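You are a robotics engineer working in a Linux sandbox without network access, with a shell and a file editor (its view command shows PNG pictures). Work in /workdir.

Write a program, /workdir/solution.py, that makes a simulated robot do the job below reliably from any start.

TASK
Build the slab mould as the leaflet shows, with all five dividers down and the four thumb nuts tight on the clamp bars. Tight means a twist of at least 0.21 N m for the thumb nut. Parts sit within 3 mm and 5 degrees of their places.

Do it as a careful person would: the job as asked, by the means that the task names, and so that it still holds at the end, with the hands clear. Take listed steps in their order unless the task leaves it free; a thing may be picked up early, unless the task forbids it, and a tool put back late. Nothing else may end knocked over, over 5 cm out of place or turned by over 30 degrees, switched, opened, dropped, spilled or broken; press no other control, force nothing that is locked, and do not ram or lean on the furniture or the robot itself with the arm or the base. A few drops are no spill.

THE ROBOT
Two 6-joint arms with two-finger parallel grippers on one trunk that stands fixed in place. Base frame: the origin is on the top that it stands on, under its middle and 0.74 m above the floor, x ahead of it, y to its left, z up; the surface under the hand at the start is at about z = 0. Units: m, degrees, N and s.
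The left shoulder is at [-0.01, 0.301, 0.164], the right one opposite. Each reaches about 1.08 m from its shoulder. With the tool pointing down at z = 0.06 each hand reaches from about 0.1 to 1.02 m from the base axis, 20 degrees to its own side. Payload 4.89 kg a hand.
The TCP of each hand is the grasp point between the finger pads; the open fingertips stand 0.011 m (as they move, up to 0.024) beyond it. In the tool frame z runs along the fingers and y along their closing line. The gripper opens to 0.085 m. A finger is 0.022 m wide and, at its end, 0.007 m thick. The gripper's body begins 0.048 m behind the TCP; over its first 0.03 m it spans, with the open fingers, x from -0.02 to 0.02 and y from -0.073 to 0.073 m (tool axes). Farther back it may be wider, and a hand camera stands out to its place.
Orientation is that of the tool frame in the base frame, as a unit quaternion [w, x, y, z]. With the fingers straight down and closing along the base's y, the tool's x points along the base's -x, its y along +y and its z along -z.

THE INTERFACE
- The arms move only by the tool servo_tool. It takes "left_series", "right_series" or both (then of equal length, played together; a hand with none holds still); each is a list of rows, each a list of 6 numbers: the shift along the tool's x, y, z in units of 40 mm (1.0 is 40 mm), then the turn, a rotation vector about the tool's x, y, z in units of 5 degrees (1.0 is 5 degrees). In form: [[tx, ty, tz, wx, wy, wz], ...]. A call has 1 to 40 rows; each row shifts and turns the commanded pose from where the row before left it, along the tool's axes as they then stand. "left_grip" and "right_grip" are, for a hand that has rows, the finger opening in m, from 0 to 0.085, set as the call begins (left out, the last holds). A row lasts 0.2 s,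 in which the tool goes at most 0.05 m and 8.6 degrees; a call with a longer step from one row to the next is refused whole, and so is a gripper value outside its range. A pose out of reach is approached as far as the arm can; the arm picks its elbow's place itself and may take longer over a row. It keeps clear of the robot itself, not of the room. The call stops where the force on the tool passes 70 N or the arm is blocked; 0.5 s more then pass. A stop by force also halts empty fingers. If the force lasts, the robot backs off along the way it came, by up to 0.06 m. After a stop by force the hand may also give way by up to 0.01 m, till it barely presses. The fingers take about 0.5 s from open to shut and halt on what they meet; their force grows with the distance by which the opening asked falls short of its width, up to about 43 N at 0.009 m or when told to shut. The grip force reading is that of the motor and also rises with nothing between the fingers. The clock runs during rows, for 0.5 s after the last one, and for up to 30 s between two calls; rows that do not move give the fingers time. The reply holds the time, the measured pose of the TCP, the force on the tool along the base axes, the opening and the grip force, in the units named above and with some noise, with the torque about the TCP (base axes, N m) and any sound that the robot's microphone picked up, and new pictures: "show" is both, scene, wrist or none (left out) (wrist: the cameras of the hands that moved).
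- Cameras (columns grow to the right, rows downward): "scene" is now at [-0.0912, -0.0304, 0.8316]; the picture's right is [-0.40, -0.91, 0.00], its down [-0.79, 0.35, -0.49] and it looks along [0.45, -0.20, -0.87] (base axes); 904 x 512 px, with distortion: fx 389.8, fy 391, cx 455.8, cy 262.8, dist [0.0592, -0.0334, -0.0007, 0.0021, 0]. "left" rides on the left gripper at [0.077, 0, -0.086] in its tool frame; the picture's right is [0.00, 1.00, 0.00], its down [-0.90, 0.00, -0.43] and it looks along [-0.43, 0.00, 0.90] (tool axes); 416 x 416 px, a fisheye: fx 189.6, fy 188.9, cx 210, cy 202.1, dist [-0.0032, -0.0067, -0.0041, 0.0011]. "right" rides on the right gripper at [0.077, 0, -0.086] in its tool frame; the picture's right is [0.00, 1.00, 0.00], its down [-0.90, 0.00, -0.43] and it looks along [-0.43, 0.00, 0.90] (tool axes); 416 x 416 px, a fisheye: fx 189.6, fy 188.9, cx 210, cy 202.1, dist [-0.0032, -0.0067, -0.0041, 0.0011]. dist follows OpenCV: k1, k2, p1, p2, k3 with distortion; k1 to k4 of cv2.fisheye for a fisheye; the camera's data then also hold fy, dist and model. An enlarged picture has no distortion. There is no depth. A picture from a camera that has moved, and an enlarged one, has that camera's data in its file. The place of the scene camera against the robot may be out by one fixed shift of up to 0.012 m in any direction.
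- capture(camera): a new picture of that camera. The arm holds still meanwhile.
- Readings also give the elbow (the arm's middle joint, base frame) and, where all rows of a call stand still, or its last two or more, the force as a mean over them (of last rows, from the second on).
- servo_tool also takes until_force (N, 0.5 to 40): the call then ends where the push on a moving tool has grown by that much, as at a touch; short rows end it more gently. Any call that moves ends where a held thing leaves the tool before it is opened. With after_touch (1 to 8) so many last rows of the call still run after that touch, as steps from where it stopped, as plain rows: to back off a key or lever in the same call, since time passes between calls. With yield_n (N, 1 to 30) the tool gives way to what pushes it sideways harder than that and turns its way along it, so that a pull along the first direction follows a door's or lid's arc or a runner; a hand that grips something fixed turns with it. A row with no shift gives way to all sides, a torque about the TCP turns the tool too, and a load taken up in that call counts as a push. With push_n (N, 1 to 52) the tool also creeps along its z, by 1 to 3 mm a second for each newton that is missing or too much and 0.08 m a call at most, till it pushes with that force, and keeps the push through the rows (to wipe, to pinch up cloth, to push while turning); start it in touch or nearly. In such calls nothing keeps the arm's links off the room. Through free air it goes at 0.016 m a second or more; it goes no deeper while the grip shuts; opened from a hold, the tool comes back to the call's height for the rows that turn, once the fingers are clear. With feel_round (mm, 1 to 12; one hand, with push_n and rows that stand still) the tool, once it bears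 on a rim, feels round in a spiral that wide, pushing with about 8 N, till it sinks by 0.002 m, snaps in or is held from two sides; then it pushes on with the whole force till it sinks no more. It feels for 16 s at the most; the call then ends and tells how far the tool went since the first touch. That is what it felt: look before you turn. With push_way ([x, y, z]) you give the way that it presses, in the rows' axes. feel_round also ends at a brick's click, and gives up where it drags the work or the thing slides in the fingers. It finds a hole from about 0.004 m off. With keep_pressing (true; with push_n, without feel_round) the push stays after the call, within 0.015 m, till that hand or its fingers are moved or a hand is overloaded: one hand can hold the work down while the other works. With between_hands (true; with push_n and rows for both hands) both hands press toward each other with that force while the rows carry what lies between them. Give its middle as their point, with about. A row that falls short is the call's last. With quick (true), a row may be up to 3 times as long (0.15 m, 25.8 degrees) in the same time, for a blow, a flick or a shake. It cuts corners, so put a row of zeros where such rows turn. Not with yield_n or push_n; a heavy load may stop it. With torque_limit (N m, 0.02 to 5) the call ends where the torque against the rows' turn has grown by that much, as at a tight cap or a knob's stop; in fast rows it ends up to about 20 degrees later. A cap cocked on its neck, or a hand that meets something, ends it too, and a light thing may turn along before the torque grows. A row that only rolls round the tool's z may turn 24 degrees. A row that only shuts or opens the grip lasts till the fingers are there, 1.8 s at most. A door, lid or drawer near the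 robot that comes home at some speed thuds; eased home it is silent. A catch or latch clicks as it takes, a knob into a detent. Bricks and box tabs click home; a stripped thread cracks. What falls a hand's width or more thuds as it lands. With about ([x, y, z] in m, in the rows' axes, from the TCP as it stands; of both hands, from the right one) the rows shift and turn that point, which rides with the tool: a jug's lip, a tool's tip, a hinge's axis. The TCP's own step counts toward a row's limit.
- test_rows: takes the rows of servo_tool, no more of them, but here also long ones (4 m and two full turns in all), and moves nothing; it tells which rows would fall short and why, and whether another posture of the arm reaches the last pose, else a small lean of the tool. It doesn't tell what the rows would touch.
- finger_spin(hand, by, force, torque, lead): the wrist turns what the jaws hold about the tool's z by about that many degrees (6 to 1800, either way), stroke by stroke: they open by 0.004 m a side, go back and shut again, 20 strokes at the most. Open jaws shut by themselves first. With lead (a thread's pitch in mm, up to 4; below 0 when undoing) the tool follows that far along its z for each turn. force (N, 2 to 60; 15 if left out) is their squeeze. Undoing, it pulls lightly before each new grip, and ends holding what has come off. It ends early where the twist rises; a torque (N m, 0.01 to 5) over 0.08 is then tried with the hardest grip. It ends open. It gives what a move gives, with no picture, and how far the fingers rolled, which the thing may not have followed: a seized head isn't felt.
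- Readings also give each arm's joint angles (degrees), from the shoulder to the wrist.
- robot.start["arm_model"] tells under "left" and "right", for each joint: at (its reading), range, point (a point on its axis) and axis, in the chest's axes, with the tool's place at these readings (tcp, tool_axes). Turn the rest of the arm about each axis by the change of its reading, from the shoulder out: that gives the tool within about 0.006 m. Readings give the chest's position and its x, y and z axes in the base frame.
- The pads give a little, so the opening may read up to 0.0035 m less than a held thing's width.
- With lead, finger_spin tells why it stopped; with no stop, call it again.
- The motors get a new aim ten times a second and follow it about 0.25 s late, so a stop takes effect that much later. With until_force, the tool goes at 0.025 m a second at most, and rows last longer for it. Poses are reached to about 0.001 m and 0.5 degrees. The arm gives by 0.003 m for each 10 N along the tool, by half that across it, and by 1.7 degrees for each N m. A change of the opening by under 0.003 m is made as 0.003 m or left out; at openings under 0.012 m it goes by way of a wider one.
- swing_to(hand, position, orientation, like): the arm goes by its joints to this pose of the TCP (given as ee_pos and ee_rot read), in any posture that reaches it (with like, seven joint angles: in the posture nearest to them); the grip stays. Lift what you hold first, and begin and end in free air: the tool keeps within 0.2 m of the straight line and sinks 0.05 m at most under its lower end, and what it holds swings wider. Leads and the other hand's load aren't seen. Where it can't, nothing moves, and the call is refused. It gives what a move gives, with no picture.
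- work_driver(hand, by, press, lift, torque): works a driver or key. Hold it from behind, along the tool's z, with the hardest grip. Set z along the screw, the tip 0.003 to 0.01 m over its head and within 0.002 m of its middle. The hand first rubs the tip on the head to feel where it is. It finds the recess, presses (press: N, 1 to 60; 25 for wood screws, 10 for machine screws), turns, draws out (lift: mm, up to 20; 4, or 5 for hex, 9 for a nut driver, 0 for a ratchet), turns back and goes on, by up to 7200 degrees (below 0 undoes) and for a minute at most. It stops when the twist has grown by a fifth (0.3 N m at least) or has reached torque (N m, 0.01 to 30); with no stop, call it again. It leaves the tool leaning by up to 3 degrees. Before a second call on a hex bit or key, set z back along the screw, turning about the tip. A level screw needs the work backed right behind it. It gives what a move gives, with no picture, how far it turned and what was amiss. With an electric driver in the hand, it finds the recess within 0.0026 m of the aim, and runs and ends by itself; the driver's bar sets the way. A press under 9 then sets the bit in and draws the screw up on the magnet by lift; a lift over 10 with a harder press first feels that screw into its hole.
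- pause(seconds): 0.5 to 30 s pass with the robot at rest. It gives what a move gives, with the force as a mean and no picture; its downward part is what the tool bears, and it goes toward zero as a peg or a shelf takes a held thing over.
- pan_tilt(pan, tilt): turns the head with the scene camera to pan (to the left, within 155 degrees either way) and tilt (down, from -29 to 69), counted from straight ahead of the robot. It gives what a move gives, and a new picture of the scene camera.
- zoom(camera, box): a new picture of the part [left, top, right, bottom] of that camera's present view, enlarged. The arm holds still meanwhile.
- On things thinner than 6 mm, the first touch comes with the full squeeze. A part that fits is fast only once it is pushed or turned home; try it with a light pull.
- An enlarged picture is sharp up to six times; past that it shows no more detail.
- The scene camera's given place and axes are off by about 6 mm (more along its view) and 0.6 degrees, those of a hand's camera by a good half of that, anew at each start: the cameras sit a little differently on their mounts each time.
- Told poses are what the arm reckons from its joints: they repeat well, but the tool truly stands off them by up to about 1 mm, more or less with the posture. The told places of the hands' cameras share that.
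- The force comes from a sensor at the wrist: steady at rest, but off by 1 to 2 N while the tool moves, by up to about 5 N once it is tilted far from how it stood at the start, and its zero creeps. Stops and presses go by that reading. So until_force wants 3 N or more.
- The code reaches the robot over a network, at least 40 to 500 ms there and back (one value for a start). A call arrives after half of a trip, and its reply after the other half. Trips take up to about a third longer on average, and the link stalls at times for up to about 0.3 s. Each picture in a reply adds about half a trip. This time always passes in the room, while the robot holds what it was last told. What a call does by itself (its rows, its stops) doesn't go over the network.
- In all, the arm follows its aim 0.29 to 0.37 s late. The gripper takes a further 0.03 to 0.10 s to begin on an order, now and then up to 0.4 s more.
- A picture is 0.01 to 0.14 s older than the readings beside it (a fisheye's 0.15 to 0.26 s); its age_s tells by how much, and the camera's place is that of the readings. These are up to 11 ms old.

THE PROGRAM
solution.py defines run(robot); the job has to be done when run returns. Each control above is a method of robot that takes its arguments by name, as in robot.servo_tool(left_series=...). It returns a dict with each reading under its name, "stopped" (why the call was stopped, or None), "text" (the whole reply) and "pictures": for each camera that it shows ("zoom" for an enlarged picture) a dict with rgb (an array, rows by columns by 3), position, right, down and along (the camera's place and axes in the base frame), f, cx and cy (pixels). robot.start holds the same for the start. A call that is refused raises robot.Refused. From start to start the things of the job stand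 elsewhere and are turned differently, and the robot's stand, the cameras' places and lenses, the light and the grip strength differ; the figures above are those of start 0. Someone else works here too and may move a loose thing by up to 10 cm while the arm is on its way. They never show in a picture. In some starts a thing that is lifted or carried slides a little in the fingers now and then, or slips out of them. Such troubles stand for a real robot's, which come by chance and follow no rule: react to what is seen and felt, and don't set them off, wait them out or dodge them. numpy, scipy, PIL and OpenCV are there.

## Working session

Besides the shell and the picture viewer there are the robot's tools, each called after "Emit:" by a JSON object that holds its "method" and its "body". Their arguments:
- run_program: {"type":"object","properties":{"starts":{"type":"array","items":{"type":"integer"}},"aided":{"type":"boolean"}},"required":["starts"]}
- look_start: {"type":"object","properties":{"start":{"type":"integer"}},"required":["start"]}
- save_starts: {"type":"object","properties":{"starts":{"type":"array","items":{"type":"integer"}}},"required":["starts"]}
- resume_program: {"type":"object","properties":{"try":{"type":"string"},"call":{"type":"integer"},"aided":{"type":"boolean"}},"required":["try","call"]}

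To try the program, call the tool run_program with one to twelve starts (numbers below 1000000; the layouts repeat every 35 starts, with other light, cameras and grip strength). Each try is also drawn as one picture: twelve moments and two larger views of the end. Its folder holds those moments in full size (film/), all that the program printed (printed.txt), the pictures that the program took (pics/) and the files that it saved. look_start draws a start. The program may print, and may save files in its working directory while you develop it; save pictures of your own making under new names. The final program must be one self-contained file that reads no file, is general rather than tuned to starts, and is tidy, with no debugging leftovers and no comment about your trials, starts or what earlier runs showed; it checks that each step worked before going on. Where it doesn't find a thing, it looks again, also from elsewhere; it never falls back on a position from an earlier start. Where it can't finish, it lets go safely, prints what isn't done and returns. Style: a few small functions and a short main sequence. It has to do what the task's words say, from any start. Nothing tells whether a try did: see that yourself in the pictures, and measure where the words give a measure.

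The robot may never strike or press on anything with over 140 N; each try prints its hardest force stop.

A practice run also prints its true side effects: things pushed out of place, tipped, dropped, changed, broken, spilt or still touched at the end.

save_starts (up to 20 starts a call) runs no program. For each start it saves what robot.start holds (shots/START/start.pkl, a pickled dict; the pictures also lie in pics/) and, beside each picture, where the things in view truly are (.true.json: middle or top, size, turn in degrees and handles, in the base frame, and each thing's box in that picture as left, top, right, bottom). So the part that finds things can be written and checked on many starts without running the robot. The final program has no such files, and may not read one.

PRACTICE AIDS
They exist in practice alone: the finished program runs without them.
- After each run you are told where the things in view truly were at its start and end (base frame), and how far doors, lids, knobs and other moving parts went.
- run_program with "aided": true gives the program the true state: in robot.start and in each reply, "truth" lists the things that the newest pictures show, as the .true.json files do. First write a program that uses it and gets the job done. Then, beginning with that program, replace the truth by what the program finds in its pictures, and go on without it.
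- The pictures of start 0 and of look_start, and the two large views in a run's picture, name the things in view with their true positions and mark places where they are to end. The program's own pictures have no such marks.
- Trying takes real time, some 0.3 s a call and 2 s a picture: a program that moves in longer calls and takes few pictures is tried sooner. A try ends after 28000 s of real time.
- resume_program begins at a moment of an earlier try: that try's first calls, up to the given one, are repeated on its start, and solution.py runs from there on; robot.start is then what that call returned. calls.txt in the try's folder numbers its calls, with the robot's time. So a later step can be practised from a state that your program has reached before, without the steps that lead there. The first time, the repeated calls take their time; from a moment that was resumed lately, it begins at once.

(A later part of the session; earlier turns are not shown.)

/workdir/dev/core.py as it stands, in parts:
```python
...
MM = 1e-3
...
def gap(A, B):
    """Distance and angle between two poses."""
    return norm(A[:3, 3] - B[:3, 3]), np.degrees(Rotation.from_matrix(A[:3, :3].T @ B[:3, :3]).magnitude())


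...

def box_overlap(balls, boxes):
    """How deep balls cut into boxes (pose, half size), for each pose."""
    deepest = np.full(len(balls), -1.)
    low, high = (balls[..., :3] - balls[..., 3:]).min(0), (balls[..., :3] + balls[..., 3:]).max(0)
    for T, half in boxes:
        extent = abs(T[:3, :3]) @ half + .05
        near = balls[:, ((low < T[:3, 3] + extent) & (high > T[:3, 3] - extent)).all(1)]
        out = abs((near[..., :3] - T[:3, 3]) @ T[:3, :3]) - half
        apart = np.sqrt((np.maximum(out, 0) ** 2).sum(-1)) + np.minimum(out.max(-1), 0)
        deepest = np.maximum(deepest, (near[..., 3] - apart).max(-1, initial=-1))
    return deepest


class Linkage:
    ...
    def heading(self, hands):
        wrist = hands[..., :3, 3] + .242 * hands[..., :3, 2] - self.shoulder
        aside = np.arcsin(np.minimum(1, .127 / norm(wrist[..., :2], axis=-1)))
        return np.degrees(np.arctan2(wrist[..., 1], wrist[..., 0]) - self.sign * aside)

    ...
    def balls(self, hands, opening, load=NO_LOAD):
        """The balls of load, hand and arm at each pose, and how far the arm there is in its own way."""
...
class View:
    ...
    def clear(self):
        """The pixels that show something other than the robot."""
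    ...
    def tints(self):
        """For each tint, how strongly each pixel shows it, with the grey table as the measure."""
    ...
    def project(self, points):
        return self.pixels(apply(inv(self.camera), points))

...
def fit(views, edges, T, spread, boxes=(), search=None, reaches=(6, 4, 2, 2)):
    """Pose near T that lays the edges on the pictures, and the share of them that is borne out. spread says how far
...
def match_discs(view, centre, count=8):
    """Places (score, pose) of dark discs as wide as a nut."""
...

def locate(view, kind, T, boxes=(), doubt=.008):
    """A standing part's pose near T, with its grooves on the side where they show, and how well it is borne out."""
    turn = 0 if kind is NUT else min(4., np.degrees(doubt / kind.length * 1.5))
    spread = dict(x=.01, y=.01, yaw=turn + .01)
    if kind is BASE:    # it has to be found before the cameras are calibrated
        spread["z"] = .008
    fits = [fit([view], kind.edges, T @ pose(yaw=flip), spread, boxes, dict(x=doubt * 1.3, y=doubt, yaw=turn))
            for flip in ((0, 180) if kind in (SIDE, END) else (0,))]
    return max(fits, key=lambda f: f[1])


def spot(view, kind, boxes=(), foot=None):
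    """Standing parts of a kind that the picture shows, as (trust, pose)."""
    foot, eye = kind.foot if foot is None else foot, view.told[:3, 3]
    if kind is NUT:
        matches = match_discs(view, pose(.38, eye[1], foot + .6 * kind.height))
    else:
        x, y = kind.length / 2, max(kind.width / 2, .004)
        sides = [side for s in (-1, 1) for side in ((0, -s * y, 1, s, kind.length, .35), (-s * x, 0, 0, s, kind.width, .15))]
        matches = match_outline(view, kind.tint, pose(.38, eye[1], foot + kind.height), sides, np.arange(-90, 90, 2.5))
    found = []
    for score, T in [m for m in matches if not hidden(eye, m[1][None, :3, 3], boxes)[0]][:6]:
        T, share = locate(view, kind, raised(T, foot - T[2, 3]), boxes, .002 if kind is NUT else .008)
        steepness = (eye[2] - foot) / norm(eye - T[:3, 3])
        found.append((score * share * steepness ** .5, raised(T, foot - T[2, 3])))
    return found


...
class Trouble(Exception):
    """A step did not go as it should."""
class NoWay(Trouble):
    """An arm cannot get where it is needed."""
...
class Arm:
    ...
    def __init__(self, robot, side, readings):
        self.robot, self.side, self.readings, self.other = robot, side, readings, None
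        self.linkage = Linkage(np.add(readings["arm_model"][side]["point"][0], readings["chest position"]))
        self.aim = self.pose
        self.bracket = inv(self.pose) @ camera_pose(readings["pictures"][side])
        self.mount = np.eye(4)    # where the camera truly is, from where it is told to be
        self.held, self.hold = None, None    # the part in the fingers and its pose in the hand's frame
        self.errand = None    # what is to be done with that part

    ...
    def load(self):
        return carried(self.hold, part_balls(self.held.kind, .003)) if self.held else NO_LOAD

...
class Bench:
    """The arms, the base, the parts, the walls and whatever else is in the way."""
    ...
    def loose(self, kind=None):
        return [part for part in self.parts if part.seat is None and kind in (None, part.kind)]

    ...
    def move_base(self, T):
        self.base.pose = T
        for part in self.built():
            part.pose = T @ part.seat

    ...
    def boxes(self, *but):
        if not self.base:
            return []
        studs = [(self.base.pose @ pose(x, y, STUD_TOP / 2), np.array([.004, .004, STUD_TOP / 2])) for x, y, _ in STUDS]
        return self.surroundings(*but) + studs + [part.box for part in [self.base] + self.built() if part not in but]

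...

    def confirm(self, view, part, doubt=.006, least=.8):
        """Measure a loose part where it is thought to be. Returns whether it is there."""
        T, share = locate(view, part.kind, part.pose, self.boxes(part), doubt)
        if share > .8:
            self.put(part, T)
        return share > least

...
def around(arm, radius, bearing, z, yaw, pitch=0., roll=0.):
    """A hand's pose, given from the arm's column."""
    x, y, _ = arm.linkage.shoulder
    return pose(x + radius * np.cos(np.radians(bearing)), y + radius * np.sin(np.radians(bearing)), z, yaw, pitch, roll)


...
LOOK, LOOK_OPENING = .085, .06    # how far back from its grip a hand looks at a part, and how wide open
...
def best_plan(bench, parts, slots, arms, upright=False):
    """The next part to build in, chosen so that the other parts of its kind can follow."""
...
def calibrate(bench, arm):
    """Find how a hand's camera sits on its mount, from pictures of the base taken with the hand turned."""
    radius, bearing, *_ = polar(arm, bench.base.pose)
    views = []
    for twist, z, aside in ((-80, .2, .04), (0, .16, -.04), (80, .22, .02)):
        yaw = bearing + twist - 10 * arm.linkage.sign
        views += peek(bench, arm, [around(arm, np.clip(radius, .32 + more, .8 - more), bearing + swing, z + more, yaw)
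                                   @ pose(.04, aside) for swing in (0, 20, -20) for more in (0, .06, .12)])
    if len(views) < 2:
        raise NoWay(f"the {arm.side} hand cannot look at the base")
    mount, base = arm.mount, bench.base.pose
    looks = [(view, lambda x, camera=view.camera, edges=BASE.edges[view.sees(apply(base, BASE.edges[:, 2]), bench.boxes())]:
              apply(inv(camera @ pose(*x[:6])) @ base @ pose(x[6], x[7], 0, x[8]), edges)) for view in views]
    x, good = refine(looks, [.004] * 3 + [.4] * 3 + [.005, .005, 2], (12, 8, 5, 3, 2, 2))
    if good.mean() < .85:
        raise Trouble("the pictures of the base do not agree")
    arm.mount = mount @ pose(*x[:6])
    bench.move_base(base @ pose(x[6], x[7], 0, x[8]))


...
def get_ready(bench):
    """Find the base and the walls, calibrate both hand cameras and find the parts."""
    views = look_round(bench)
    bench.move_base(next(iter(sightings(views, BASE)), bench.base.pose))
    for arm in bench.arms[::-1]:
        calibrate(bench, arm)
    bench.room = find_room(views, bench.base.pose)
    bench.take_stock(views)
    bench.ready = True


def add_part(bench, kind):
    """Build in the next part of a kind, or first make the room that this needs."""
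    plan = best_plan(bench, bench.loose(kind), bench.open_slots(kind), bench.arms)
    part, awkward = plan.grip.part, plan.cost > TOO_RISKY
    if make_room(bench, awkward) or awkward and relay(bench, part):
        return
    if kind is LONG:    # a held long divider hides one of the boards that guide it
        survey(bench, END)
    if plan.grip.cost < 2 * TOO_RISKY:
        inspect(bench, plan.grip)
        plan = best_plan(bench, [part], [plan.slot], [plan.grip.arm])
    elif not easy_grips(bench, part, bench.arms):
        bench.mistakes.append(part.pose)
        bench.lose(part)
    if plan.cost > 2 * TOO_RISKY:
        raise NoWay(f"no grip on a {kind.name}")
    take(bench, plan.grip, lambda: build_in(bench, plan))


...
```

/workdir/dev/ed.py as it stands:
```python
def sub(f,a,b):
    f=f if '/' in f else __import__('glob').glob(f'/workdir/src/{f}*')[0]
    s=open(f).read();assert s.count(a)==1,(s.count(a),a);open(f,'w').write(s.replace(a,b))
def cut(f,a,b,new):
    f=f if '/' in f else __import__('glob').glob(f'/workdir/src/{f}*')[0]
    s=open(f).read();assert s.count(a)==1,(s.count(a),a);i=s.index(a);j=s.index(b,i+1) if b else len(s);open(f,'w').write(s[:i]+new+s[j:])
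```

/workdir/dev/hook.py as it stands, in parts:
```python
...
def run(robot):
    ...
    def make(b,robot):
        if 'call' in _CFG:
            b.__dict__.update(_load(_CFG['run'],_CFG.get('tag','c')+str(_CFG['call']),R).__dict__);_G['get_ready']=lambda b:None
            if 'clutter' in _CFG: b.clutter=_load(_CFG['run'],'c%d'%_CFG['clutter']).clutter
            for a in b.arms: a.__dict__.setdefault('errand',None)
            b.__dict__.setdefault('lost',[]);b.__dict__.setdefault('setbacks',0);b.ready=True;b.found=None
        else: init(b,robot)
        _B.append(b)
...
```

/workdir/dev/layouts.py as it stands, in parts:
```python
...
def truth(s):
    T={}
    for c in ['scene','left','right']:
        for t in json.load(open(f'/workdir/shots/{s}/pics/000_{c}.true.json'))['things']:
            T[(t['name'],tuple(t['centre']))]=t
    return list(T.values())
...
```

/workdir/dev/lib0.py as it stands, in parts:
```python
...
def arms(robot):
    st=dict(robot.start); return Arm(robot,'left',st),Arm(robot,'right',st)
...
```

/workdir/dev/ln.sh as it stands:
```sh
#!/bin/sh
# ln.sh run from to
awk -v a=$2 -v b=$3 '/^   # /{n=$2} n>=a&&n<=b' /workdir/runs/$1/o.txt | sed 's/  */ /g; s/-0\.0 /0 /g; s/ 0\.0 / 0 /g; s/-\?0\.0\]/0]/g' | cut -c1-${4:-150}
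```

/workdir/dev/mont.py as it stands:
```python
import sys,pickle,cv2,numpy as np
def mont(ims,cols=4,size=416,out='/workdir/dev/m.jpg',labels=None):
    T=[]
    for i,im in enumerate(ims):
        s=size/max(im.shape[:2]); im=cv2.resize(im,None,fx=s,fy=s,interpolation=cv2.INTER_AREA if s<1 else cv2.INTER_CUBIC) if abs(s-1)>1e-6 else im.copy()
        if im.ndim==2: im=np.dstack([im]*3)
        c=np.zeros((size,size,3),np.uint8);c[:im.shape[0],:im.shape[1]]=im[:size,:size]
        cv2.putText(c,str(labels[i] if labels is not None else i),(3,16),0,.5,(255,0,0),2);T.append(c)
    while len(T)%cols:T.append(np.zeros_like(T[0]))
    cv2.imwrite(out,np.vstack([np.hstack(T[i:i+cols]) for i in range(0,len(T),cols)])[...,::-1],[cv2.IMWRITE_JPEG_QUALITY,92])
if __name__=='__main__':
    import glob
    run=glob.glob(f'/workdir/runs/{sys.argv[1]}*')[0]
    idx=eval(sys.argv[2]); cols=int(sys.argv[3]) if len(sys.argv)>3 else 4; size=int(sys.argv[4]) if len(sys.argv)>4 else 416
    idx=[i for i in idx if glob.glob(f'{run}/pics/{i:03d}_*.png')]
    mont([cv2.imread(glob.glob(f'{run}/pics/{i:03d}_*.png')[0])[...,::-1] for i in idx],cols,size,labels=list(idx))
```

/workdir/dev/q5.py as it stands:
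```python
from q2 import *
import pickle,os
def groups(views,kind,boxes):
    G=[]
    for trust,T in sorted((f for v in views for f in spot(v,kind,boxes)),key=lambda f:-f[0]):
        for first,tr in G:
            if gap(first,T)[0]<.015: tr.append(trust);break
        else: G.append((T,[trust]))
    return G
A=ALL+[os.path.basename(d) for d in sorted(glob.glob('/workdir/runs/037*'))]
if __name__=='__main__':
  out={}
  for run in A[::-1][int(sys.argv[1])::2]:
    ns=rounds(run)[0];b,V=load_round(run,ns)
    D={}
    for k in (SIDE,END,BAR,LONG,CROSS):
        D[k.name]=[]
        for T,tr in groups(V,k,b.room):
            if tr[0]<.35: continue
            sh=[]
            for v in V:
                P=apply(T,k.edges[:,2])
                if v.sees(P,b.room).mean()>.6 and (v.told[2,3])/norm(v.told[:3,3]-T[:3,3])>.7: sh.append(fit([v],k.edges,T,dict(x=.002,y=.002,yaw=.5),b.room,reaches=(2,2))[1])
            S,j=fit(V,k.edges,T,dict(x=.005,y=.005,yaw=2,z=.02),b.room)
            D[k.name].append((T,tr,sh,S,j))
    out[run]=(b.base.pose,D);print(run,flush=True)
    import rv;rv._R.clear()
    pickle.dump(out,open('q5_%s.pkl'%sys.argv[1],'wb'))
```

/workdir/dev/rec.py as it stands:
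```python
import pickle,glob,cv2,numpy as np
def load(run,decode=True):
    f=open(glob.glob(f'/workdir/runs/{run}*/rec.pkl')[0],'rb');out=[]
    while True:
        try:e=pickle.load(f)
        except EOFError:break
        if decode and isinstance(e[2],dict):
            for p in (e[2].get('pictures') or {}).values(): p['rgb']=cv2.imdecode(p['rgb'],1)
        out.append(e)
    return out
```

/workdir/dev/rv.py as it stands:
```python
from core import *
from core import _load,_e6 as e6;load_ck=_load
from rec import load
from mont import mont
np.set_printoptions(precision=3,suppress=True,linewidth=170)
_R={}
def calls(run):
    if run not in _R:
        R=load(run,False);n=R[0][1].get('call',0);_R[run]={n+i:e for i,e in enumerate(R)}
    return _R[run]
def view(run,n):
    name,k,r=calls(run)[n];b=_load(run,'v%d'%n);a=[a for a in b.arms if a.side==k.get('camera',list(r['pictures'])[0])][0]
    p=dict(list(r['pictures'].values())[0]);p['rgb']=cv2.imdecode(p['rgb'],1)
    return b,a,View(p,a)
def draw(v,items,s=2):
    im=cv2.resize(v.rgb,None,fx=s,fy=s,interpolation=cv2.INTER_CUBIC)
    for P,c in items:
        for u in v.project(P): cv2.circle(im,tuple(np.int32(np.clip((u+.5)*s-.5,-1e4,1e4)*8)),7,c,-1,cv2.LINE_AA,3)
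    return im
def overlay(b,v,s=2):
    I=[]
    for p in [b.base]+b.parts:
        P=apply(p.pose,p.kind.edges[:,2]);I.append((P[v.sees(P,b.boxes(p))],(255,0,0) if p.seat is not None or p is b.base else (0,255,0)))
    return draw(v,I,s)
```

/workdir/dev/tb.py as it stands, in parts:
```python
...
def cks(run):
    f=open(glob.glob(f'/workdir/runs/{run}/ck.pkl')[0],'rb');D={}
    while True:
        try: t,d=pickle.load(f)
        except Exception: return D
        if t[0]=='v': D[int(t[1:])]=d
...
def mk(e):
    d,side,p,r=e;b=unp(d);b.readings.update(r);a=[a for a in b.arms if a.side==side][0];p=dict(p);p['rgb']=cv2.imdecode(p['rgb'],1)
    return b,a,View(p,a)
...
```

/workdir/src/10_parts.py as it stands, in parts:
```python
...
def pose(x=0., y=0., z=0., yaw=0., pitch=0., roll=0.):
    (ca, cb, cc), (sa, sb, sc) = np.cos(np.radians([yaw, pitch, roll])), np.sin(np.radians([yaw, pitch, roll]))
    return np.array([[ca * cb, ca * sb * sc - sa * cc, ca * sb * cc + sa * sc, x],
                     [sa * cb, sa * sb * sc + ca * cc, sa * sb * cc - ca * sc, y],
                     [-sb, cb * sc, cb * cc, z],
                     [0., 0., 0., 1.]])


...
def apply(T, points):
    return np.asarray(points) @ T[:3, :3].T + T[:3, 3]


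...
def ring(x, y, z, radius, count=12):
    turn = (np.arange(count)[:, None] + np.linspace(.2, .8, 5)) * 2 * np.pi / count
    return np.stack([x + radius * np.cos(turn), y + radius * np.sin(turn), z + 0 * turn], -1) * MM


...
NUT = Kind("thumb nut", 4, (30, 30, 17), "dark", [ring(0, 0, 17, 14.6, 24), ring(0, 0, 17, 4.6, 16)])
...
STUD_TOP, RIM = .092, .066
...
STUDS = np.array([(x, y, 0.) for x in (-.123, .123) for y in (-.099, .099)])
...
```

View /workdir/dev/m.jpg

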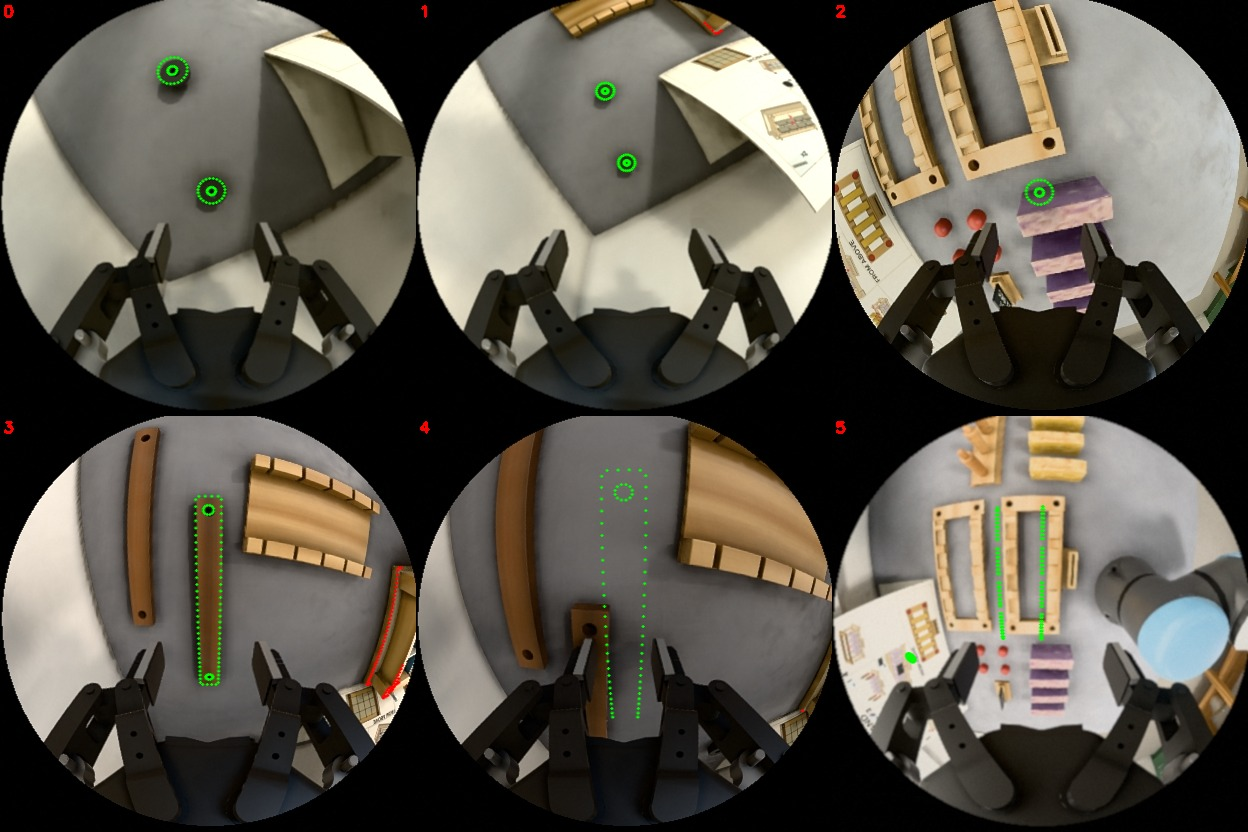

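```bash
cd /workdir/dev; python3 -c "
from rv import *
ims=[]
for run,n in (('037_start70',412),('037_start70',414)):
    b,a,v=view(run,n)
    T=pose(.636,-.641);u=v.project(apply(T,(0,0,.017))).astype(int);h=36
    c=lambda im:cv2.resize(np.uint8(np.clip(im[u[1]-h:u[1]+h,u[0]-h:u[0]+h],0,255)),(416,416),interpolation=cv2.INTER_CUBIC)
    ims+=[c(v.rgb*2.5),c(np.dstack([v.tints['dark']*40]*3))]
    print([(round(t,2),e6(S)) for t,S in spot(v,NUT,b.room,0)],[(round(t,2),e6(S)) for t,S in match_discs(v,pose(.38,v.told[1,3],.01))])
    for d in (.001,.002,.006): S,s=locate(v,NUT,T,(),d);print(e6(S),s)
mont(ims,4,300)
"; cd ..; dev/ln.sh 037_start70 552 560 130; cat dev/q5_?.log | wc -l; grep -h "confirm thumb" runs/03[5-7]*/o.txt | awk '{print $NF}' | sort | uniq -c | tr '\n' ';' | sed 's/  */ /g'
```

```text
[(np.float64(0.36), '[515.5 -615.0 0.0 | 0.0 0.0 0.0]'), (np.float64(0.59), '[634.6 -640.2 0.0 | -0.0 0.0 0.0]'), (np.float64(0.31), '[542.7 -516.6 0.0 | -0.0 0.0 0.0]'), (np.float64(0.15), '[650.2 -655.6 0.0 | -0.0 0.0 0.0]')] [(0.98, '[512.0 -614.0 10.0 | 0.0 0.0 0.0]'), (0.94, '[634.0 -636.0 10.0 | 0.0 0.0 0.0]'), (0.69, '[730.0 -372.0 10.0 | 0.0 0.0 0.0]'), (0.63, '[730.0 -712.0 10.0 | 0.0 0.0 0.0]'), (0.58, '[542.0 -518.0 10.0 | 0.0 0.0 0.0]'), (0.56, '[730.0 -498.0 10.0 | 0.0 0.0 0.0]'), (0.53, '[722.0 -444.0 10.0 | 0.0 0.0 0.0]'), (0.53, '[648.0 -656.0 10.0 | 0.0 0.0 0.0]')]
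[636.7 -641.7 0.0 | 0.0 0.0 0.0] 0.85
[636.7 -641.7 0.0 | 0.0 0.0 0.0] 0.85
[636.7 -641.7 0.0 | 0.0 0.0 0.0] 0.85
[(np.float64(0.56), '[513.4 -615.2 0.0 | 0.0 0.0 0.0]'), (np.float64(0.66), '[642.6 -651.1 0.0 | -0.0 0.0 0.0]')] [(0.98, '[510.0 -615.7 10.0 | 0.0 0.0 0.0]'), (0.96, '[640.0 -649.7 10.0 | 0.0 0.0 0.0]'), (0.7, '[724.0 -405.7 10.0 | 0.0 0.0 0.0]'), (0.69, '[680.0 -425.7 10.0 | 0.0 0.0 0.0]'), (0.68, '[546.0 -519.7 10.0 | 0.0 0.0 0.0]'), (0.61, '[730.0 -489.7 10.0 | 0.0 0.0 0.0]'), (0.6, '[728.0 -773.7 10.0 | 0.0 0.0 0.0]'), (0.53, '[732.0 -635.7 10.0 | 0.0 0.0 0.0]')]
[634.3 -641.1 0.0 | 0.0 0.0 0.0] 1.0
[634.3 -641.1 0.0 | 0.0 0.0 0.0] 1.0
[634.3 -641.1 0.0 | 0.0 0.0 0.0] 1.0
 # 552 t1412 R 1 LOOK [349.2 -671.1 380.4 | -0.1 0.2 -0.1] F 0.98 0.39 0.3 M -0.06 0.1 0.02 w84.6 
 room [582.1 -306.5 130.0 | 4.0 30.0 0] [676.8 -299.9 130.0 | 4.0 -8.7 0] [601.0 809.8 130.0 | 0 30.0 0] [696.0 809.8 130.0 | 0 -8
 base [343.2 -253.7 0 | -74.6 0 0] clutter 1355
 stock side board
 stock end board
 stock long divider
 stock cross divider
 stock clamp bar
 stock thumb nut [633.2 -641.6 0 | 0 0.0 0]
===== thumb nut call 552 t 1412.3 cpu 442
> inspect grip 0.1 right thumb nut[633.2 -641.6 0 | 0 0.0 0] hand[0.0 0 29.0 | -30.0 0 0] o44
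 # 553 t1432 R 10 grip=0.06 [632.0 -642.3 113.5 | -29.8 0.3 -0.3] F 0.9 0.4 0.8 M -0.03 0.12 0.04 w60.1 
 # 554 t1433 R 1 LOOK [632.0 -642.4 114.0 | -29.8 0.1 -0.1] F 0.57 0.39 1.0 M -0.03 0.08 0.03 w60.1 
 confirm thumb nut[635.9 -641.4 0 | 0 0 0] 0.90
> take grip 0.1 right thumb nut[635.9 -641.4 0 | 0 0 0] hand[0.0 0 29.0 | -30.0 0 0] o44
 # 555 t1435 R 2 grip=0.044 [634.5 -642.2 69.5 | -30.3 0.2 -0.2] F 0.6 0.5 0.5 M -0.05 0.08 0.03 w43.7 
 # 556 t1437 R 1 until_force=6 [634.2 -642.1 29.2 | -30.3 0.1 -0.3] F 0.3 0.5 0.3 M -0.06 0.04 0.03 w44.1 
 # 557 t1438 R 1 LOOK [634.2 -642.1 29.0 | -30.3 0.1 -0.3] F 0.51 0.52 0.6 M -0.07 0.03 0.03 w43.7 
 confirm thumb nut[635.9 -641.4 0 | 0 0 0] 0.72
 # 558 t1440 R 1 grip=0.0 [634.2 -642.1 29.1 | -30.3 0.1 -0.3] F 0.52 0.47 0.75 M -0.1 0.08 0.03 w30.0 
 # 559 t1440 R 1 LOOK [634.2 -642.1 29.1 | -30.3 0.1 -0.3] F 0.56 0.5 0.81 M -0.06 0.06 0.03 w30.0 
 # 560 t1444 R 2 until_force=12 [634.3 -642.3 114.1 | -30.3 0.1 -0.3] F 0.7 0.5 0.2 M -0.05 0.09 -0.01 w30.0 
> build_in plan 1.3 slot2 turn340 grip 0.1 right thumb nut[635.9 -641.4 0 | 0 0 0] hand[0.0 0 29.0 | -30.0 0 0] o44
0
 2 0.00; 1 0.05; 1 0.23; 1 0.30; 3 0.38; 2 0.42; 1 0.46; 1 0.50; 4 0.53; 4 0.55; 1 0.57; 3 0.60; 3 0.62; 1 0.64; 1 0.65; 1 0.68; 3 0.70; 7 0.72; 4 0.75; 1 0.77; 7 0.78; 7 0.80; 1 0.81; 9 0.82; 1 0.84; 8 0.85; 17 0.88; 1 0.89; 17 0.90; 15 0.93; 28 0.95; 20 0.97; 68 1.00;
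```

View /workdir/dev/m.jpg

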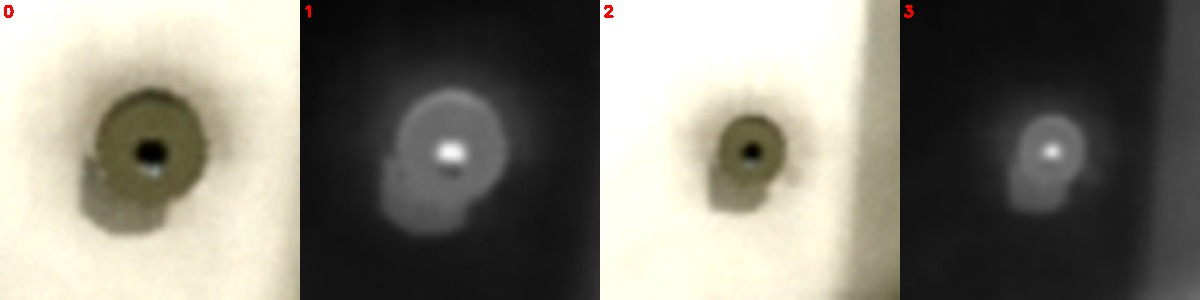

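```bash
cd /workdir/dev; cat q5_?.log; cat > n1.py <<'EOF'
from tb import *
out=[]
for d in sorted(glob.glob('/workdir/runs/03[5-7]*')):
    run=d.split('/')[-1];t=open(d+'/o.txt').read();C=calls(run);D=cks(run)
    def ent(n):
        name,k,r=C[n];return D[n],list(r['pictures'])[0],list(r['pictures'].values())[0],{a:b for a,b in r.items() if a not in('pictures','text')}
    for m in re.finditer(r'> inspect grip \S+ \w+ thumb nut',t):
        blk=t[m.start():].split('=====')[0].split('> build_in')[0].split('> set_down')[0]
        ns=[int(x) for x in re.findall(r'# (\d+) t\d+ . 1 LOOK',blk)]
        if not ns: continue
        tk=re.search(r'> take grip \S+ \w+ thumb nut\[(\S+) (\S+)',blk);p0=re.search(r'thumb nut\[(\S+) (\S+)',blk)
        out.append(dict(run=run,ns=ns,views=[ent(n) for n in ns[:2]],p0=np.array(p0.groups(),float),true=np.array(tk.groups(),float) if tk else None))
    import rv;rv._R.clear()
pickle.dump(out,open('n1.pkl','wb'));print(len(out),[(e['run'],e['ns'][0],e['p0']) for e in out if e['true'] is None])
EOF
time python3 n1.py; cat q5_?.log
```

```text
037_start80
037_start70
73 [('036_start38', 503, array([ 218.6, -281.7])), ('036_start67', 696, array([242.2, 730.3])), ('036_start67', 720, array([ 337.3, -313. ])), ('036_start67', 746, array([232.3, 681.2])), ('036_start67', 770, array([405.2, 729.6])), ('036_start67', 903, array([241.4, 616.4])), ('036_start67', 929, array([ 418. , -331.7])), ('037_start69', 173, array([452. , -49.6])), ('037_start70', 412, array([ 633.4, -642. ])), ('037_start70', 526, array([291.4, 751.6]))]
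037_start80
037_start70
real	0m5.862s
user	0m1.493s
sys	0m1.498s
```

```bash
cd /workdir/dev; ps aux | grep q5.py | head -3; cat > n2.py <<'EOF'
from tb import *
import core
N=pickle.load(open('n1.pkl','rb'))
old=core.locate
def loc2(view,kind,T,boxes=(),doubt=.008):
    if kind is not NUT: return old(view,kind,T,boxes,doubt)
    best=old(view,kind,T,boxes,min(doubt,.002))
    for x,y in itertools.product((0,-.005,.005),repeat=2):
        if best[1]>.92: break
        best=max(best,fit([view],kind.edges,T@pose(x,y),dict(x=.01,y=.01),boxes,dict(x=.002,y=.002)),key=lambda f:f[1])
    return best
for f in (old,loc2):
  core.locate=f;A=[];F=[];S=[];H=[]
  for e in N:
    b,a,v=mk(e['views'][0]);true=e['true'] if e['ns'][0]!=412 else np.array([636.,-641.4])
    part=min(b.loose(NUT),key=lambda p:norm(p.pose[:2,3]/MM-e['p0']))
    sp=spot(v,NUT,b.room,0.)
    if true is None:
        F.append('%.2f'%f(v,NUT,part.pose,b.boxes(part),.006)[1]);continue
    near=[(t,norm(T[:2,3]/MM-true)) for t,T in sp if norm(T[:2,3]/MM-true)<15]
    S.append(max(near,default=(0,99)))
    H+=[t for t,T in sp if all(gap(T,p.pose)[0]>.015 for p in b.parts) and norm(T[:2,3]/MM-true)>15 and gap(T,part.pose)[0]<.16]
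    for d in ((3,0),(-2,3),(-3,-4)):
        T,s=f(v,NUT,pose(*(true+d)*MM),b.boxes(part),.006);A.append((s,norm(T[:2,3]/MM-true)))
  A=np.array(A);S=np.array(S)
  print('confirm fail',(A[:,0]<=.8).sum(),'wrong',((A[:,0]>.8)&(A[:,1]>2)).sum(),len(A),np.sort(A[:,0])[:14],'false',F)
  print('spot fail',((S[:,0]<.6)|(S[:,1]>2.5)).sum(),len(S),np.sort(S[:,0])[:8],'other',np.sort(H)[-8:])
EOF
time python3 n2.py
```

```text
agent    11037  0.0  0.0   4320  2648 ?        S    23:09   0:00 grep q5.py
confirm fail 24 wrong 0 192 [0.625 0.65  0.675 0.675 0.7   0.725 0.725 0.725 0.725 0.75  0.75  0.75  0.75  0.75 ] false ['0.53', '0.55', '0.38', '0.53', '0.60', '0.60', '0.42', '0.00', '0.50']
spot fail 18 64 [0.    0.    0.194 0.289 0.31  0.315 0.326 0.374] other [0.43  0.444 0.449 0.456 0.464 0.498 0.563 0.58 ]
confirm fail 10 wrong 0 192 [0.75  0.75  0.8   0.8   0.8   0.8   0.8   0.8   0.8   0.8   0.825 0.825 0.825 0.825] false ['0.64', '0.55', '0.53', '0.70', '0.68', '0.62', '0.47', '0.00', '0.55']
spot fail 5 64 [0.    0.    0.445 0.52  0.58  0.601 0.608 0.612] other [0.478 0.485 0.486 0.492 0.522 0.537 0.552 0.605]
real	0m32.288s
user	0m24.994s
sys	0m0.583s
```

```bash
cd /workdir/dev; python3 - <<'EOF'
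s=open('n2.py').read()
s=s.replace("for f in (old,loc2):",'''def loc3(view,kind,T,boxes=(),doubt=.008):
    if kind is not NUT: return old(view,kind,T,boxes,doubt)
    starts=[T]+[T@pose(*p) for r,n in ((4,6),(9,9)) for p in ring(0,0,0,r,n)[:,2]]
    return max((fit([view],kind.edges,S,dict(x=.01,y=.01),boxes,dict(x=.002,y=.002)) for S in starts),key=lambda f:f[1])
def loc4(view,kind,T,boxes=(),doubt=.008):
    if kind is not NUT: return old(view,kind,T,boxes,doubt)
    return max((fit([view],kind.edges,T@pose(x,y),dict(x=.01,y=.01),boxes,dict(x=.002,y=.002)) for x,y in itertools.product((0,-.006,.006),repeat=2)),key=lambda f:f[1])
for f in (loc3,loc4):''')
s=s.replace("S.append(max(near,default=(0,99)))","S.append(max(near,default=(0,99)));S[-1][0]<.5 and print(e['run'],e['ns'],e['p0'],true,len(e['ns']))")
open('n3.py','w').write(s)
EOF
time python3 n3.py
```

```text
036_start38 [527, 530, 532] [436.2 459.1] [436.9 458.7] 3
037_start102 [490, 493, 495] [444.1 -78.6] [444.7 -77.4] 3
037_start80 [468, 471, 473] [368.7 -52.6] [369.  -53.4] 3
confirm fail 9 wrong 0 192 [0.75  0.775 0.775 0.775 0.8   0.8   0.8   0.8   0.8   0.825 0.825 0.825 0.825 0.825] false ['0.65', '0.57', '0.59', '0.70', '0.70', '0.68', '0.53', '0.00', '0.60']
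spot fail 6 64 [0.    0.    0.433 0.52  0.58  0.591 0.601 0.612] other [0.494 0.498 0.504 0.513 0.537 0.547 0.565 0.602]
036_start38 [527, 530, 532] [436.2 459.1] [436.9 458.7] 3
037_start102 [490, 493, 495] [444.1 -78.6] [444.7 -77.4] 3
037_start80 [468, 471, 473] [368.7 -52.6] [369.  -53.4] 3
confirm fail 12 wrong 0 192 [0.725 0.75  0.75  0.775 0.775 0.775 0.775 0.8   0.8   0.8   0.8   0.8   0.825 0.825] false ['0.60', '0.55', '0.50', '0.70', '0.65', '0.62', '0.58', '0.00', '0.60']
spot fail 5 64 [0.    0.    0.457 0.52  0.58  0.601 0.608 0.612] other [0.476 0.478 0.481 0.492 0.504 0.517 0.535 0.605]
real	1m17.684s
user	0m55.424s
sys	0m0.740s
```

```bash
cd /workdir/dev; cat > p3.py <<'EOF'
from ed import *
sub('25','''def locate(view, kind''','''def locate_nut(view, T, boxes):
    """A nut may be no darker than its shadow, so it is looked for from several places round T."""
    best = T, 0.
    for x, y in itertools.product((0, -.005, .005), repeat=2):
        if best[1] < .92:
            found = fit([view], NUT.edges, T @ pose(x, y), dict(x=.01, y=.01), boxes, dict(x=.002, y=.002))
            best = max(best, found, key=lambda f: f[1])
    return best


def locate(view, kind''')
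sub('25','''    turn = 0 if kind is NUT else min(4.''','''    if kind is NUT:
        return locate_nut(view, T, boxes)
    turn = min(4.''')
sub('25',', boxes, .002 if kind is NUT else .008)',', boxes)')
sub('35','doubt=.006, least=.8)','doubt=.006, least=.77)')
sub('35','''        if share > .8:
            self.put''','''        if share > .77:
            self.put''')
EOF
python3 p3.py; python3 -c "
from rv import *
from layouts import truth
print([t for t in truth(21) if 'base' in t['name']])
run='037_start56';C=calls(run)
b=load_ck(run,'c151');print(e6(b.base.pose), e6(load_ck(run,'c16').base.pose));a=b.arms[1]
studs=[(b.base.pose @ pose(x, y, STUD_TOP / 2), np.array([.004, .004, STUD_TOP / 2])) for x, y, _ in STUDS]
print([T[:2,3] for T,_ in studs])
for n in range(0,151):
    k,r=C[n][1:]
    if n==0 or n>120 and 'right_series' in k and 'show' in k:
        b.readings.update(r);print(n,e6(a.pose),r['right_joint angles'][:2],'%.1f'%(box_overlap(a.linkage.balls([a.pose],.085)[0],studs)[0]*1e3))
for be in range(-60,90,10):
    T=around(a,.35,be,.38,be);print(be,'%.1f'%(box_overlap(a.linkage.balls([T],.085)[0],studs)[0]*1e3),end='; ')
"; grep -il shoulder *.py | head -20; cat q5_?.log | wc -l
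```

```text
[{'name': 'slab mould base', 'centre': [0.283, -0.174, 0.046], 'size': [0.3, 0.232, 0.092], 'yaw': -11.0, 'tilt': 0, 'foot_top_z': [0.0, 0.092], 'box': [254, 58, 403, 208]}]
[283.8 -173.6 0.0 | -10.6 0.0 0.0] [280.9 -176.7 0.0 | -10.7 0.0 0.0]
[array([ 0.145, -0.248]), array([ 0.181, -0.054]), array([ 0.386, -0.294]), array([ 0.423, -0.099])]
0 [316.2 -464.0 338.7 | 0.2 0.0 -0.1] [-40.8, -37.9] -3.1
122 [349.3 -578.9 379.6 | 0.2 0.0 -0.1] [-52.7, -25.6] -19.5
126 [349.4 -578.9 379.6 | 0.2 0.0 -0.1] [-52.7, -25.6] -19.5
136 [389.6 -564.3 379.7 | 0.2 0.0 -0.1] [-45.4, -21.1] -9.0
138 [349.4 -578.3 379.9 | 0.2 0.0 -0.1] [-52.6, -25.6] -19.4
140 [336.8 -174.1 199.5 | -42.2 0.0 0.0] [20.4, -17.1] -63.3
142 [336.6 -183.9 159.3 | 37.5 0.3 0.1] [18.9, -15.4] -60.1
144 [244.6 -150.9 219.8 | 117.9 -0.3 0.0] [31.2, -25.8] -1000.0
-60 -83.2; -50 -57.7; -40 -37.4; -30 -19.3; -20 -5.5; -10 2.1; 0 2.9; 10 -4.7; 20 -18.9; 30 -37.1; 40 -57.4; 50 -1000.0; 60 -1000.0; 70 -1000.0; 80 -1000.0; core.py
9
```

```bash
cd /workdir/dev; python3 -c "
from rv import *
from layouts import truth
import pickle
class R: pass
for s in range(35):
    r=R();r.start=pickle.load(open(f'/workdir/shots/{s}/start.pkl','rb'));b=Bench(r);a=b.arms[1]
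    t=[t for t in truth(s) if 'base' in t['name']][0];B=pose(*t['centre'][:2],0,t['yaw'])
    studs=[(B @ pose(x, y, STUD_TOP / 2), np.array([.004, .004, STUD_TOP / 2])) for x, y, _ in STUDS]
    h0=a.linkage.heading(a.pose);h1=a.linkage.heading(B)
    Ts=np.array([around(a,.35,be,.38,be) for be in range(-70,100,2)]);H=a.linkage.heading(Ts);o=box_overlap(a.linkage.balls(Ts,.085)[0],studs)*1e3
    if o.max()>-3: print(s,'start %.0f base %.0f'%(h0,h1),'max %.1f at %.0f'%(o.max(),H[o.argmax()]),'range',H[o>0][[0,-1]].round() if o.max()>0 else '')
"; cat mall.sh; sed -n 1,200p mock.py
```

```text
0 start -36 base 10 max 7.0 at -79 range [-91. -65.]
1 start -30 base 8 max 19.0 at -63 range [-87. -37.]
4 start -19 base -28 max 8.0 at -41 range [-53. -29.]
5 start -29 base 4 max 14.5 at -79 range [-91. -57.]
6 start -30 base 24 max -1.4 at -29 range 
8 start -36 base -33 max 8.3 at -55 range [-67. -41.]
10 start -28 base -37 max 8.4 at -61 range [-75. -49.]
14 start -21 base 24 max 11.1 at -41 range [-57. -25.]
15 start -8 base 30 max 11.4 at -43 range [-59. -27.]
16 start -45 base -9 max 15.0 at -91 range [-91. -77.]
18 start -36 base -35 max 4.2 at -67 range [-75. -57.]
20 start -42 base -21 max -2.3 at -25 range 
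21 start -30 base 25 max 3.6 at -25 range [-33. -17.]
23 start -28 base -2 max 8.8 at -91 range [-91. -79.]
26 start -22 base -51 max 19.0 at -53 range [-77. -27.]
31 start -9 base 12 max 18.6 at -47 range [-71. -21.]
32 start -11 base -42 max 19.1 at -55 range [-79. -29.]
34 start 1 base 3 max 13.3 at -57 range [-81. -35.]
#!/bin/sh
cd /workdir/dev; export OMP_NUM_THREADS=1 OPENBLAS_NUM_THREADS=1
echo ${@:-$(seq 0 34)} | tr ' ' '\n' | xargs -P2 -n1 timeout 250 python3 mock.py > m0.txt 2>&1; grep -v "^ " m0.txt | sort -n | python3 -c "
import sys,re
for l in sys.stdin: print(re.sub(r'(BACK\([^)]*\) ?)\1+',r'\1* ',l.rstrip())[:260])"
import core,sys,pickle,time,traceback
from core import *
from core import _e6 as e6,_fmt
from layouts import truth
ROOMS=pickle.load(open('/workdir/dev/rooms.pkl','rb'))
V='-v' in sys.argv
LOG=[]
def say(*a):
    LOG.append(' '.join(map(str,a)))
    if V: print(*a)
class R:
    class Refused(Exception): pass
class FV:
    def __init__(s,a): s.hand=a.aim; s.arm=a
def setpose(a,T):
    x,y,z,w=Rotation.from_matrix((T@TOOL)[:3,:3]).as_quat();a.readings[a.side+'_ee_rot']=[w,x,y,z];a.readings[a.side+'_ee_pos']=T[:3,3].tolist();a.aim=T
ST={}
def follow(a,poses,grip=None,**o):
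    if grip is not None: a.readings[a.side+'_gripper_width']=grip or ST['w']
    b=ST['b'];ST['rows']+=len(poses)
    if 'true' in ST and ST['true']:
        balls=a.linkage.balls(poses,a.opening)[0][:,-19:]
        d=box_overlap(balls,ST['true']()).max()
        if d>0: say('TOUCH%s%.0f'%(a.side[0],d*1e3),*([e6(poses[-1]),[(i,j) for i in range(19) for j,x in enumerate(ST['true']()) if box_overlap(balls[:,i:i+1],[x]).max()>0]] if V else []))
        d=a.linkage.balls(poses,a.opening)[1].max()
        if d>.001: say('OWN%s%.0f'%(a.side[0],d*1e3))
    setpose(a,poses[-1])
Arm.follow=follow
Arm.look=lambda a:FV(a)
def refresh(b,v,p): ST['w']=p.kind.width;return True
Bench.refresh=refresh
Bench.confirm=lambda b,v,p,*a:refresh(b,v,p)
Bench.track_mould=lambda b,*a:ST.__setitem__('w',.026) or True
Bench.sits=lambda *a:True
core.measure_hold=lambda a,v:setattr(a.held,'pose',v.hand@a.hold)
core.held_nut=lambda a,v:(v.hand@a.hold,1)
def lower(b,a,seat):
    line_up(b,a,seat,(RIM if a.held.kind in(END,LONG,CROSS) else STUD_TOP)+.005);a.move(b.base.pose@seat@inv(a.hold))
core.lower_in=core.start_nut=lower;core.spin_tight=lambda a:True;core.press_home=lambda *a:0.
core.survey=lambda b,k:len(list(look_about(b,b.base.pose,.21,2,.02)))==2 or say("NOSURVEY")
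def mock_cal(bench,arm):
    old=core.refine;core.refine=lambda *a:(len(a[0])<3 and say('CAL%d'%len(a[0])),(np.zeros(9),np.ones(3)))[1]
    FV.camera=np.eye(4);FV.sees=lambda s,p,*a:np.ones(len(p),bool)
    try: CAL(bench,arm)
    finally: core.refine=old
CAL=core.calibrate;core.calibrate=mock_cal
def room_of(s,B):
    room=ROOMS[s];lf=[r for r in room if r[1][0]<.01];walls=[r for r in room if r[1][0]>.01]
    leaves=[(pose(.075,0,.13,pitch=30),.15),(pose(.17,0,.13,pitch=-8.7),.132)]
    if not lf or s==7: lf=[(pose(.516,B[1,3])@l,np.array([.004,.218,h])) for l,h in leaves]
    if not any(h[0]<1 for _,h in walls): walls.append((pose(lf[0][0][0,3]+.645),np.array([.53,2,2])))
    if not any(h[1]<1 for _,h in walls): walls.append((pose(0,-1.49 if B[1,3]<-.4 else -1.335),np.array([2,.495,2])))
    far=[T[0,3]-.5 for T,h in walls if h[0]<1][0];right=[T[1,3]+.5 for T,h in walls if h[1]<1][0]
    lf=lf+[(pose(far-.215,right+1.6)@l,np.array([.004,.218,h])) for l,h in leaves]
    return lf+[(pose(far,B[1,3]+1.2,.178),np.array([.055,1,.025]))]+sorted(walls,key=lambda w:w[1][0])
def one(s,jig=None):
    LOG.clear();r=R();r.start=pickle.load(open(f'/workdir/shots/{s}/start.pkl','rb'));T=truth(s)
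    t=[t for t in T if 'base' in t['name']][0];B=pose(*t['centre'][:2],0,t['yaw']);room=room_of(s,B)
    parts=[Part(k,pose(*t['centre'][:2],k.foot,t['yaw'])) for k in ORDER for t in T if t['name']==k.name]
    base=Part(BASE,B)
    if s==32: parts.append(Part(NUT,pose(.672,-.781)))
    if jig: jig(base,parts,room)
    ST.clear();ST['rows']=0;ST['w']=.026
    ST['true']=lambda:[(base.pose@pose(x,y,STUD_TOP/2),np.array([.004,.004,STUD_TOP/2])) for x,y,_ in STUDS]+room
    init=Bench.__init__
    def make(b,robot): init(b,robot);ST['b']=b
    def stock(b,views):
        if not b.parts:
            b.parts=parts[:]
            for p in parts: b.put(p,p.pose)
    def fbr(b,v): b.base=base;b.room=room
    Bench.__init__=make;Bench.take_stock=stock;core.find_base_and_room=fbr;core.find_room=lambda *a:room;core.sightings=lambda *a:[]
    t0=time.process_time()
    try: core._run(r)
    except Trouble as e: say('FAILED',e)
    finally: Bench.__init__=init
    b=ST['b']
    print(s,'OK ' if len(b.built())==15 else 'BAD%d'%len(b.built()),'cpu%.0f rows%d'%(time.process_time()-t0,ST['rows']),*([] if V else LOG),flush=True)
    return b
G=core.__dict__
def short(plan): return '%s%s%.1f'%({'clamp bar':'b','thumb nut':'n'}.get(plan.grip.part.kind.name,plan.grip.part.kind.name[0]),plan.grip.arm.side[0].upper(),plan.cost)
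core._trace(G,'build_in',lambda b,p:say(_fmt(p) if V else short(p)) if V or p.cost>1.6 else None)
core._trace(G,'slide',lambda b,g,T:say('SLIDE%s%.1f'%(g.arm.side[0],g.cost),np.round((T-b.base.pose)[:2,3]*1e3).astype(int).tolist(),round(wrap(yaw_of(T)-yaw_of(b.base.pose)))))
core._trace(G,'set_down',lambda b,g,T:say('SET%s%.1f'%(g.arm.side[0],g.cost),g.part.kind.name.split()[-1],*([_fmt(g),e6(T)] if V else [])))
core._trace(G,'back_off',lambda *a:say('BACK(%s)'%ST.get('last')))
core._trace(Trouble,'__init__',lambda s,*a:(ST.__setitem__('last',a[0]),V and print('  !',*a)))
core.print=lambda *a:a[0].startswith("Done") or say(*a)
NB=[0]
def _limit(*a):
    NB[0]+=1
    if NB[0]>1: NB[0]=0;raise Trouble("limit")
core._trace(G,"back_off",None,_limit)
if __name__=='__main__':
    for s in [int(a) for a in sys.argv[1:] if a.isdigit()] or range(35): one(s)
```

```bash
cd /workdir/dev; cat > p4.py <<'EOF'
from ed import *
sub('45','''    if len(views) < 2:
        raise NoWay(f"the {arm.side} hand cannot look at the base")
    mount, base = arm.mount, bench.base.pose
''','''    if len(views) < 2:
        return
    base = bench.base.pose
''')
sub('45','''    if good.mean() < .85:
        raise Trouble("the pictures of the base do not agree")
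    arm.mount = mount @ pose(*x[:6])
    bench.move_base(base @ pose(x[6], x[7], 0, x[8]))
''','''    if good.mean() > .85:
        arm.mount, arm.calibrated = pose(*x[:6]), True
        bench.move_base(base @ pose(x[6], x[7], 0, x[8]))


def calibrate_hands(bench):
    """Calibrate the cameras that still need it; one of them may have to wait till its arm can get to the base."""
    for arm in bench.arms[::-1]:
        if not arm.calibrated:
            calibrate(bench, arm)
    if not any(arm.calibrated for arm in bench.arms):
        raise Trouble("the pictures of the base do not agree")
''')
sub('60','''    for arm in bench.arms[::-1]:
        calibrate(bench, arm)
''','''    calibrate_hands(bench)
''')
sub('60','''    plan = best_plan(bench, bench.loose(kind), bench.open''','''    calibrate_hands(bench)
    plan = best_plan(bench, bench.loose(kind), bench.open''')
sub('60','calibrate both hand cameras','calibrate the hand cameras')
sub('30','''        self.held, self.hold = None, None''','''        self.calibrated = False
        self.held, self.hold = None, None''')
sub('/workdir/dev/hook.py',"a.__dict__.setdefault('errand',None)","a.__dict__.setdefault('errand',None);a.__dict__.setdefault('calibrated',True)")
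EOF
python3 p4.py; python3 -c "
from layouts import truth
import numpy as np
R={}
for s in range(35):
    T=truth(s);b=[t for t in T if 'base' in t['name']][0]['centre']
    for t in T: R.setdefault(t['name'],[]).append((t['centre'][0],t['centre'][1]-b[1],np.hypot(t['centre'][0]-b[0],t['centre'][1]-b[1])))
for k,v in R.items(): print(k,len(v),np.min(v,0).round(3),np.max(v,0).round(3))
"; while pgrep -f q5.py >/dev/null; do sleep 5; done; cat q5_?.log | tail -5
```

```text
slab mould base 35 [0.224 0.    0.   ] [0.365 0.    0.   ]
side board 70 [0.115 0.156 0.158] [0.541 0.417 0.448]
end board 70 [0.134 0.273 0.285] [0.4   0.432 0.433]
clamp bar 70 [ 0.146 -0.507  0.367] [ 0.607 -0.36   0.532]
long divider 70 [ 0.195 -0.273  0.168] [ 0.385 -0.161  0.297]
cross divider 105 [ 0.181 -0.364  0.234] [ 0.366 -0.227  0.396]
thumb nut 139 [ 0.16  -0.496  0.167] [0.66  0.489 0.526]
corner post 1 [0.4   0.491 0.504] [0.4   0.491 0.504]
027_start16
026_start5
026_start2
025_start8
024_start11
```

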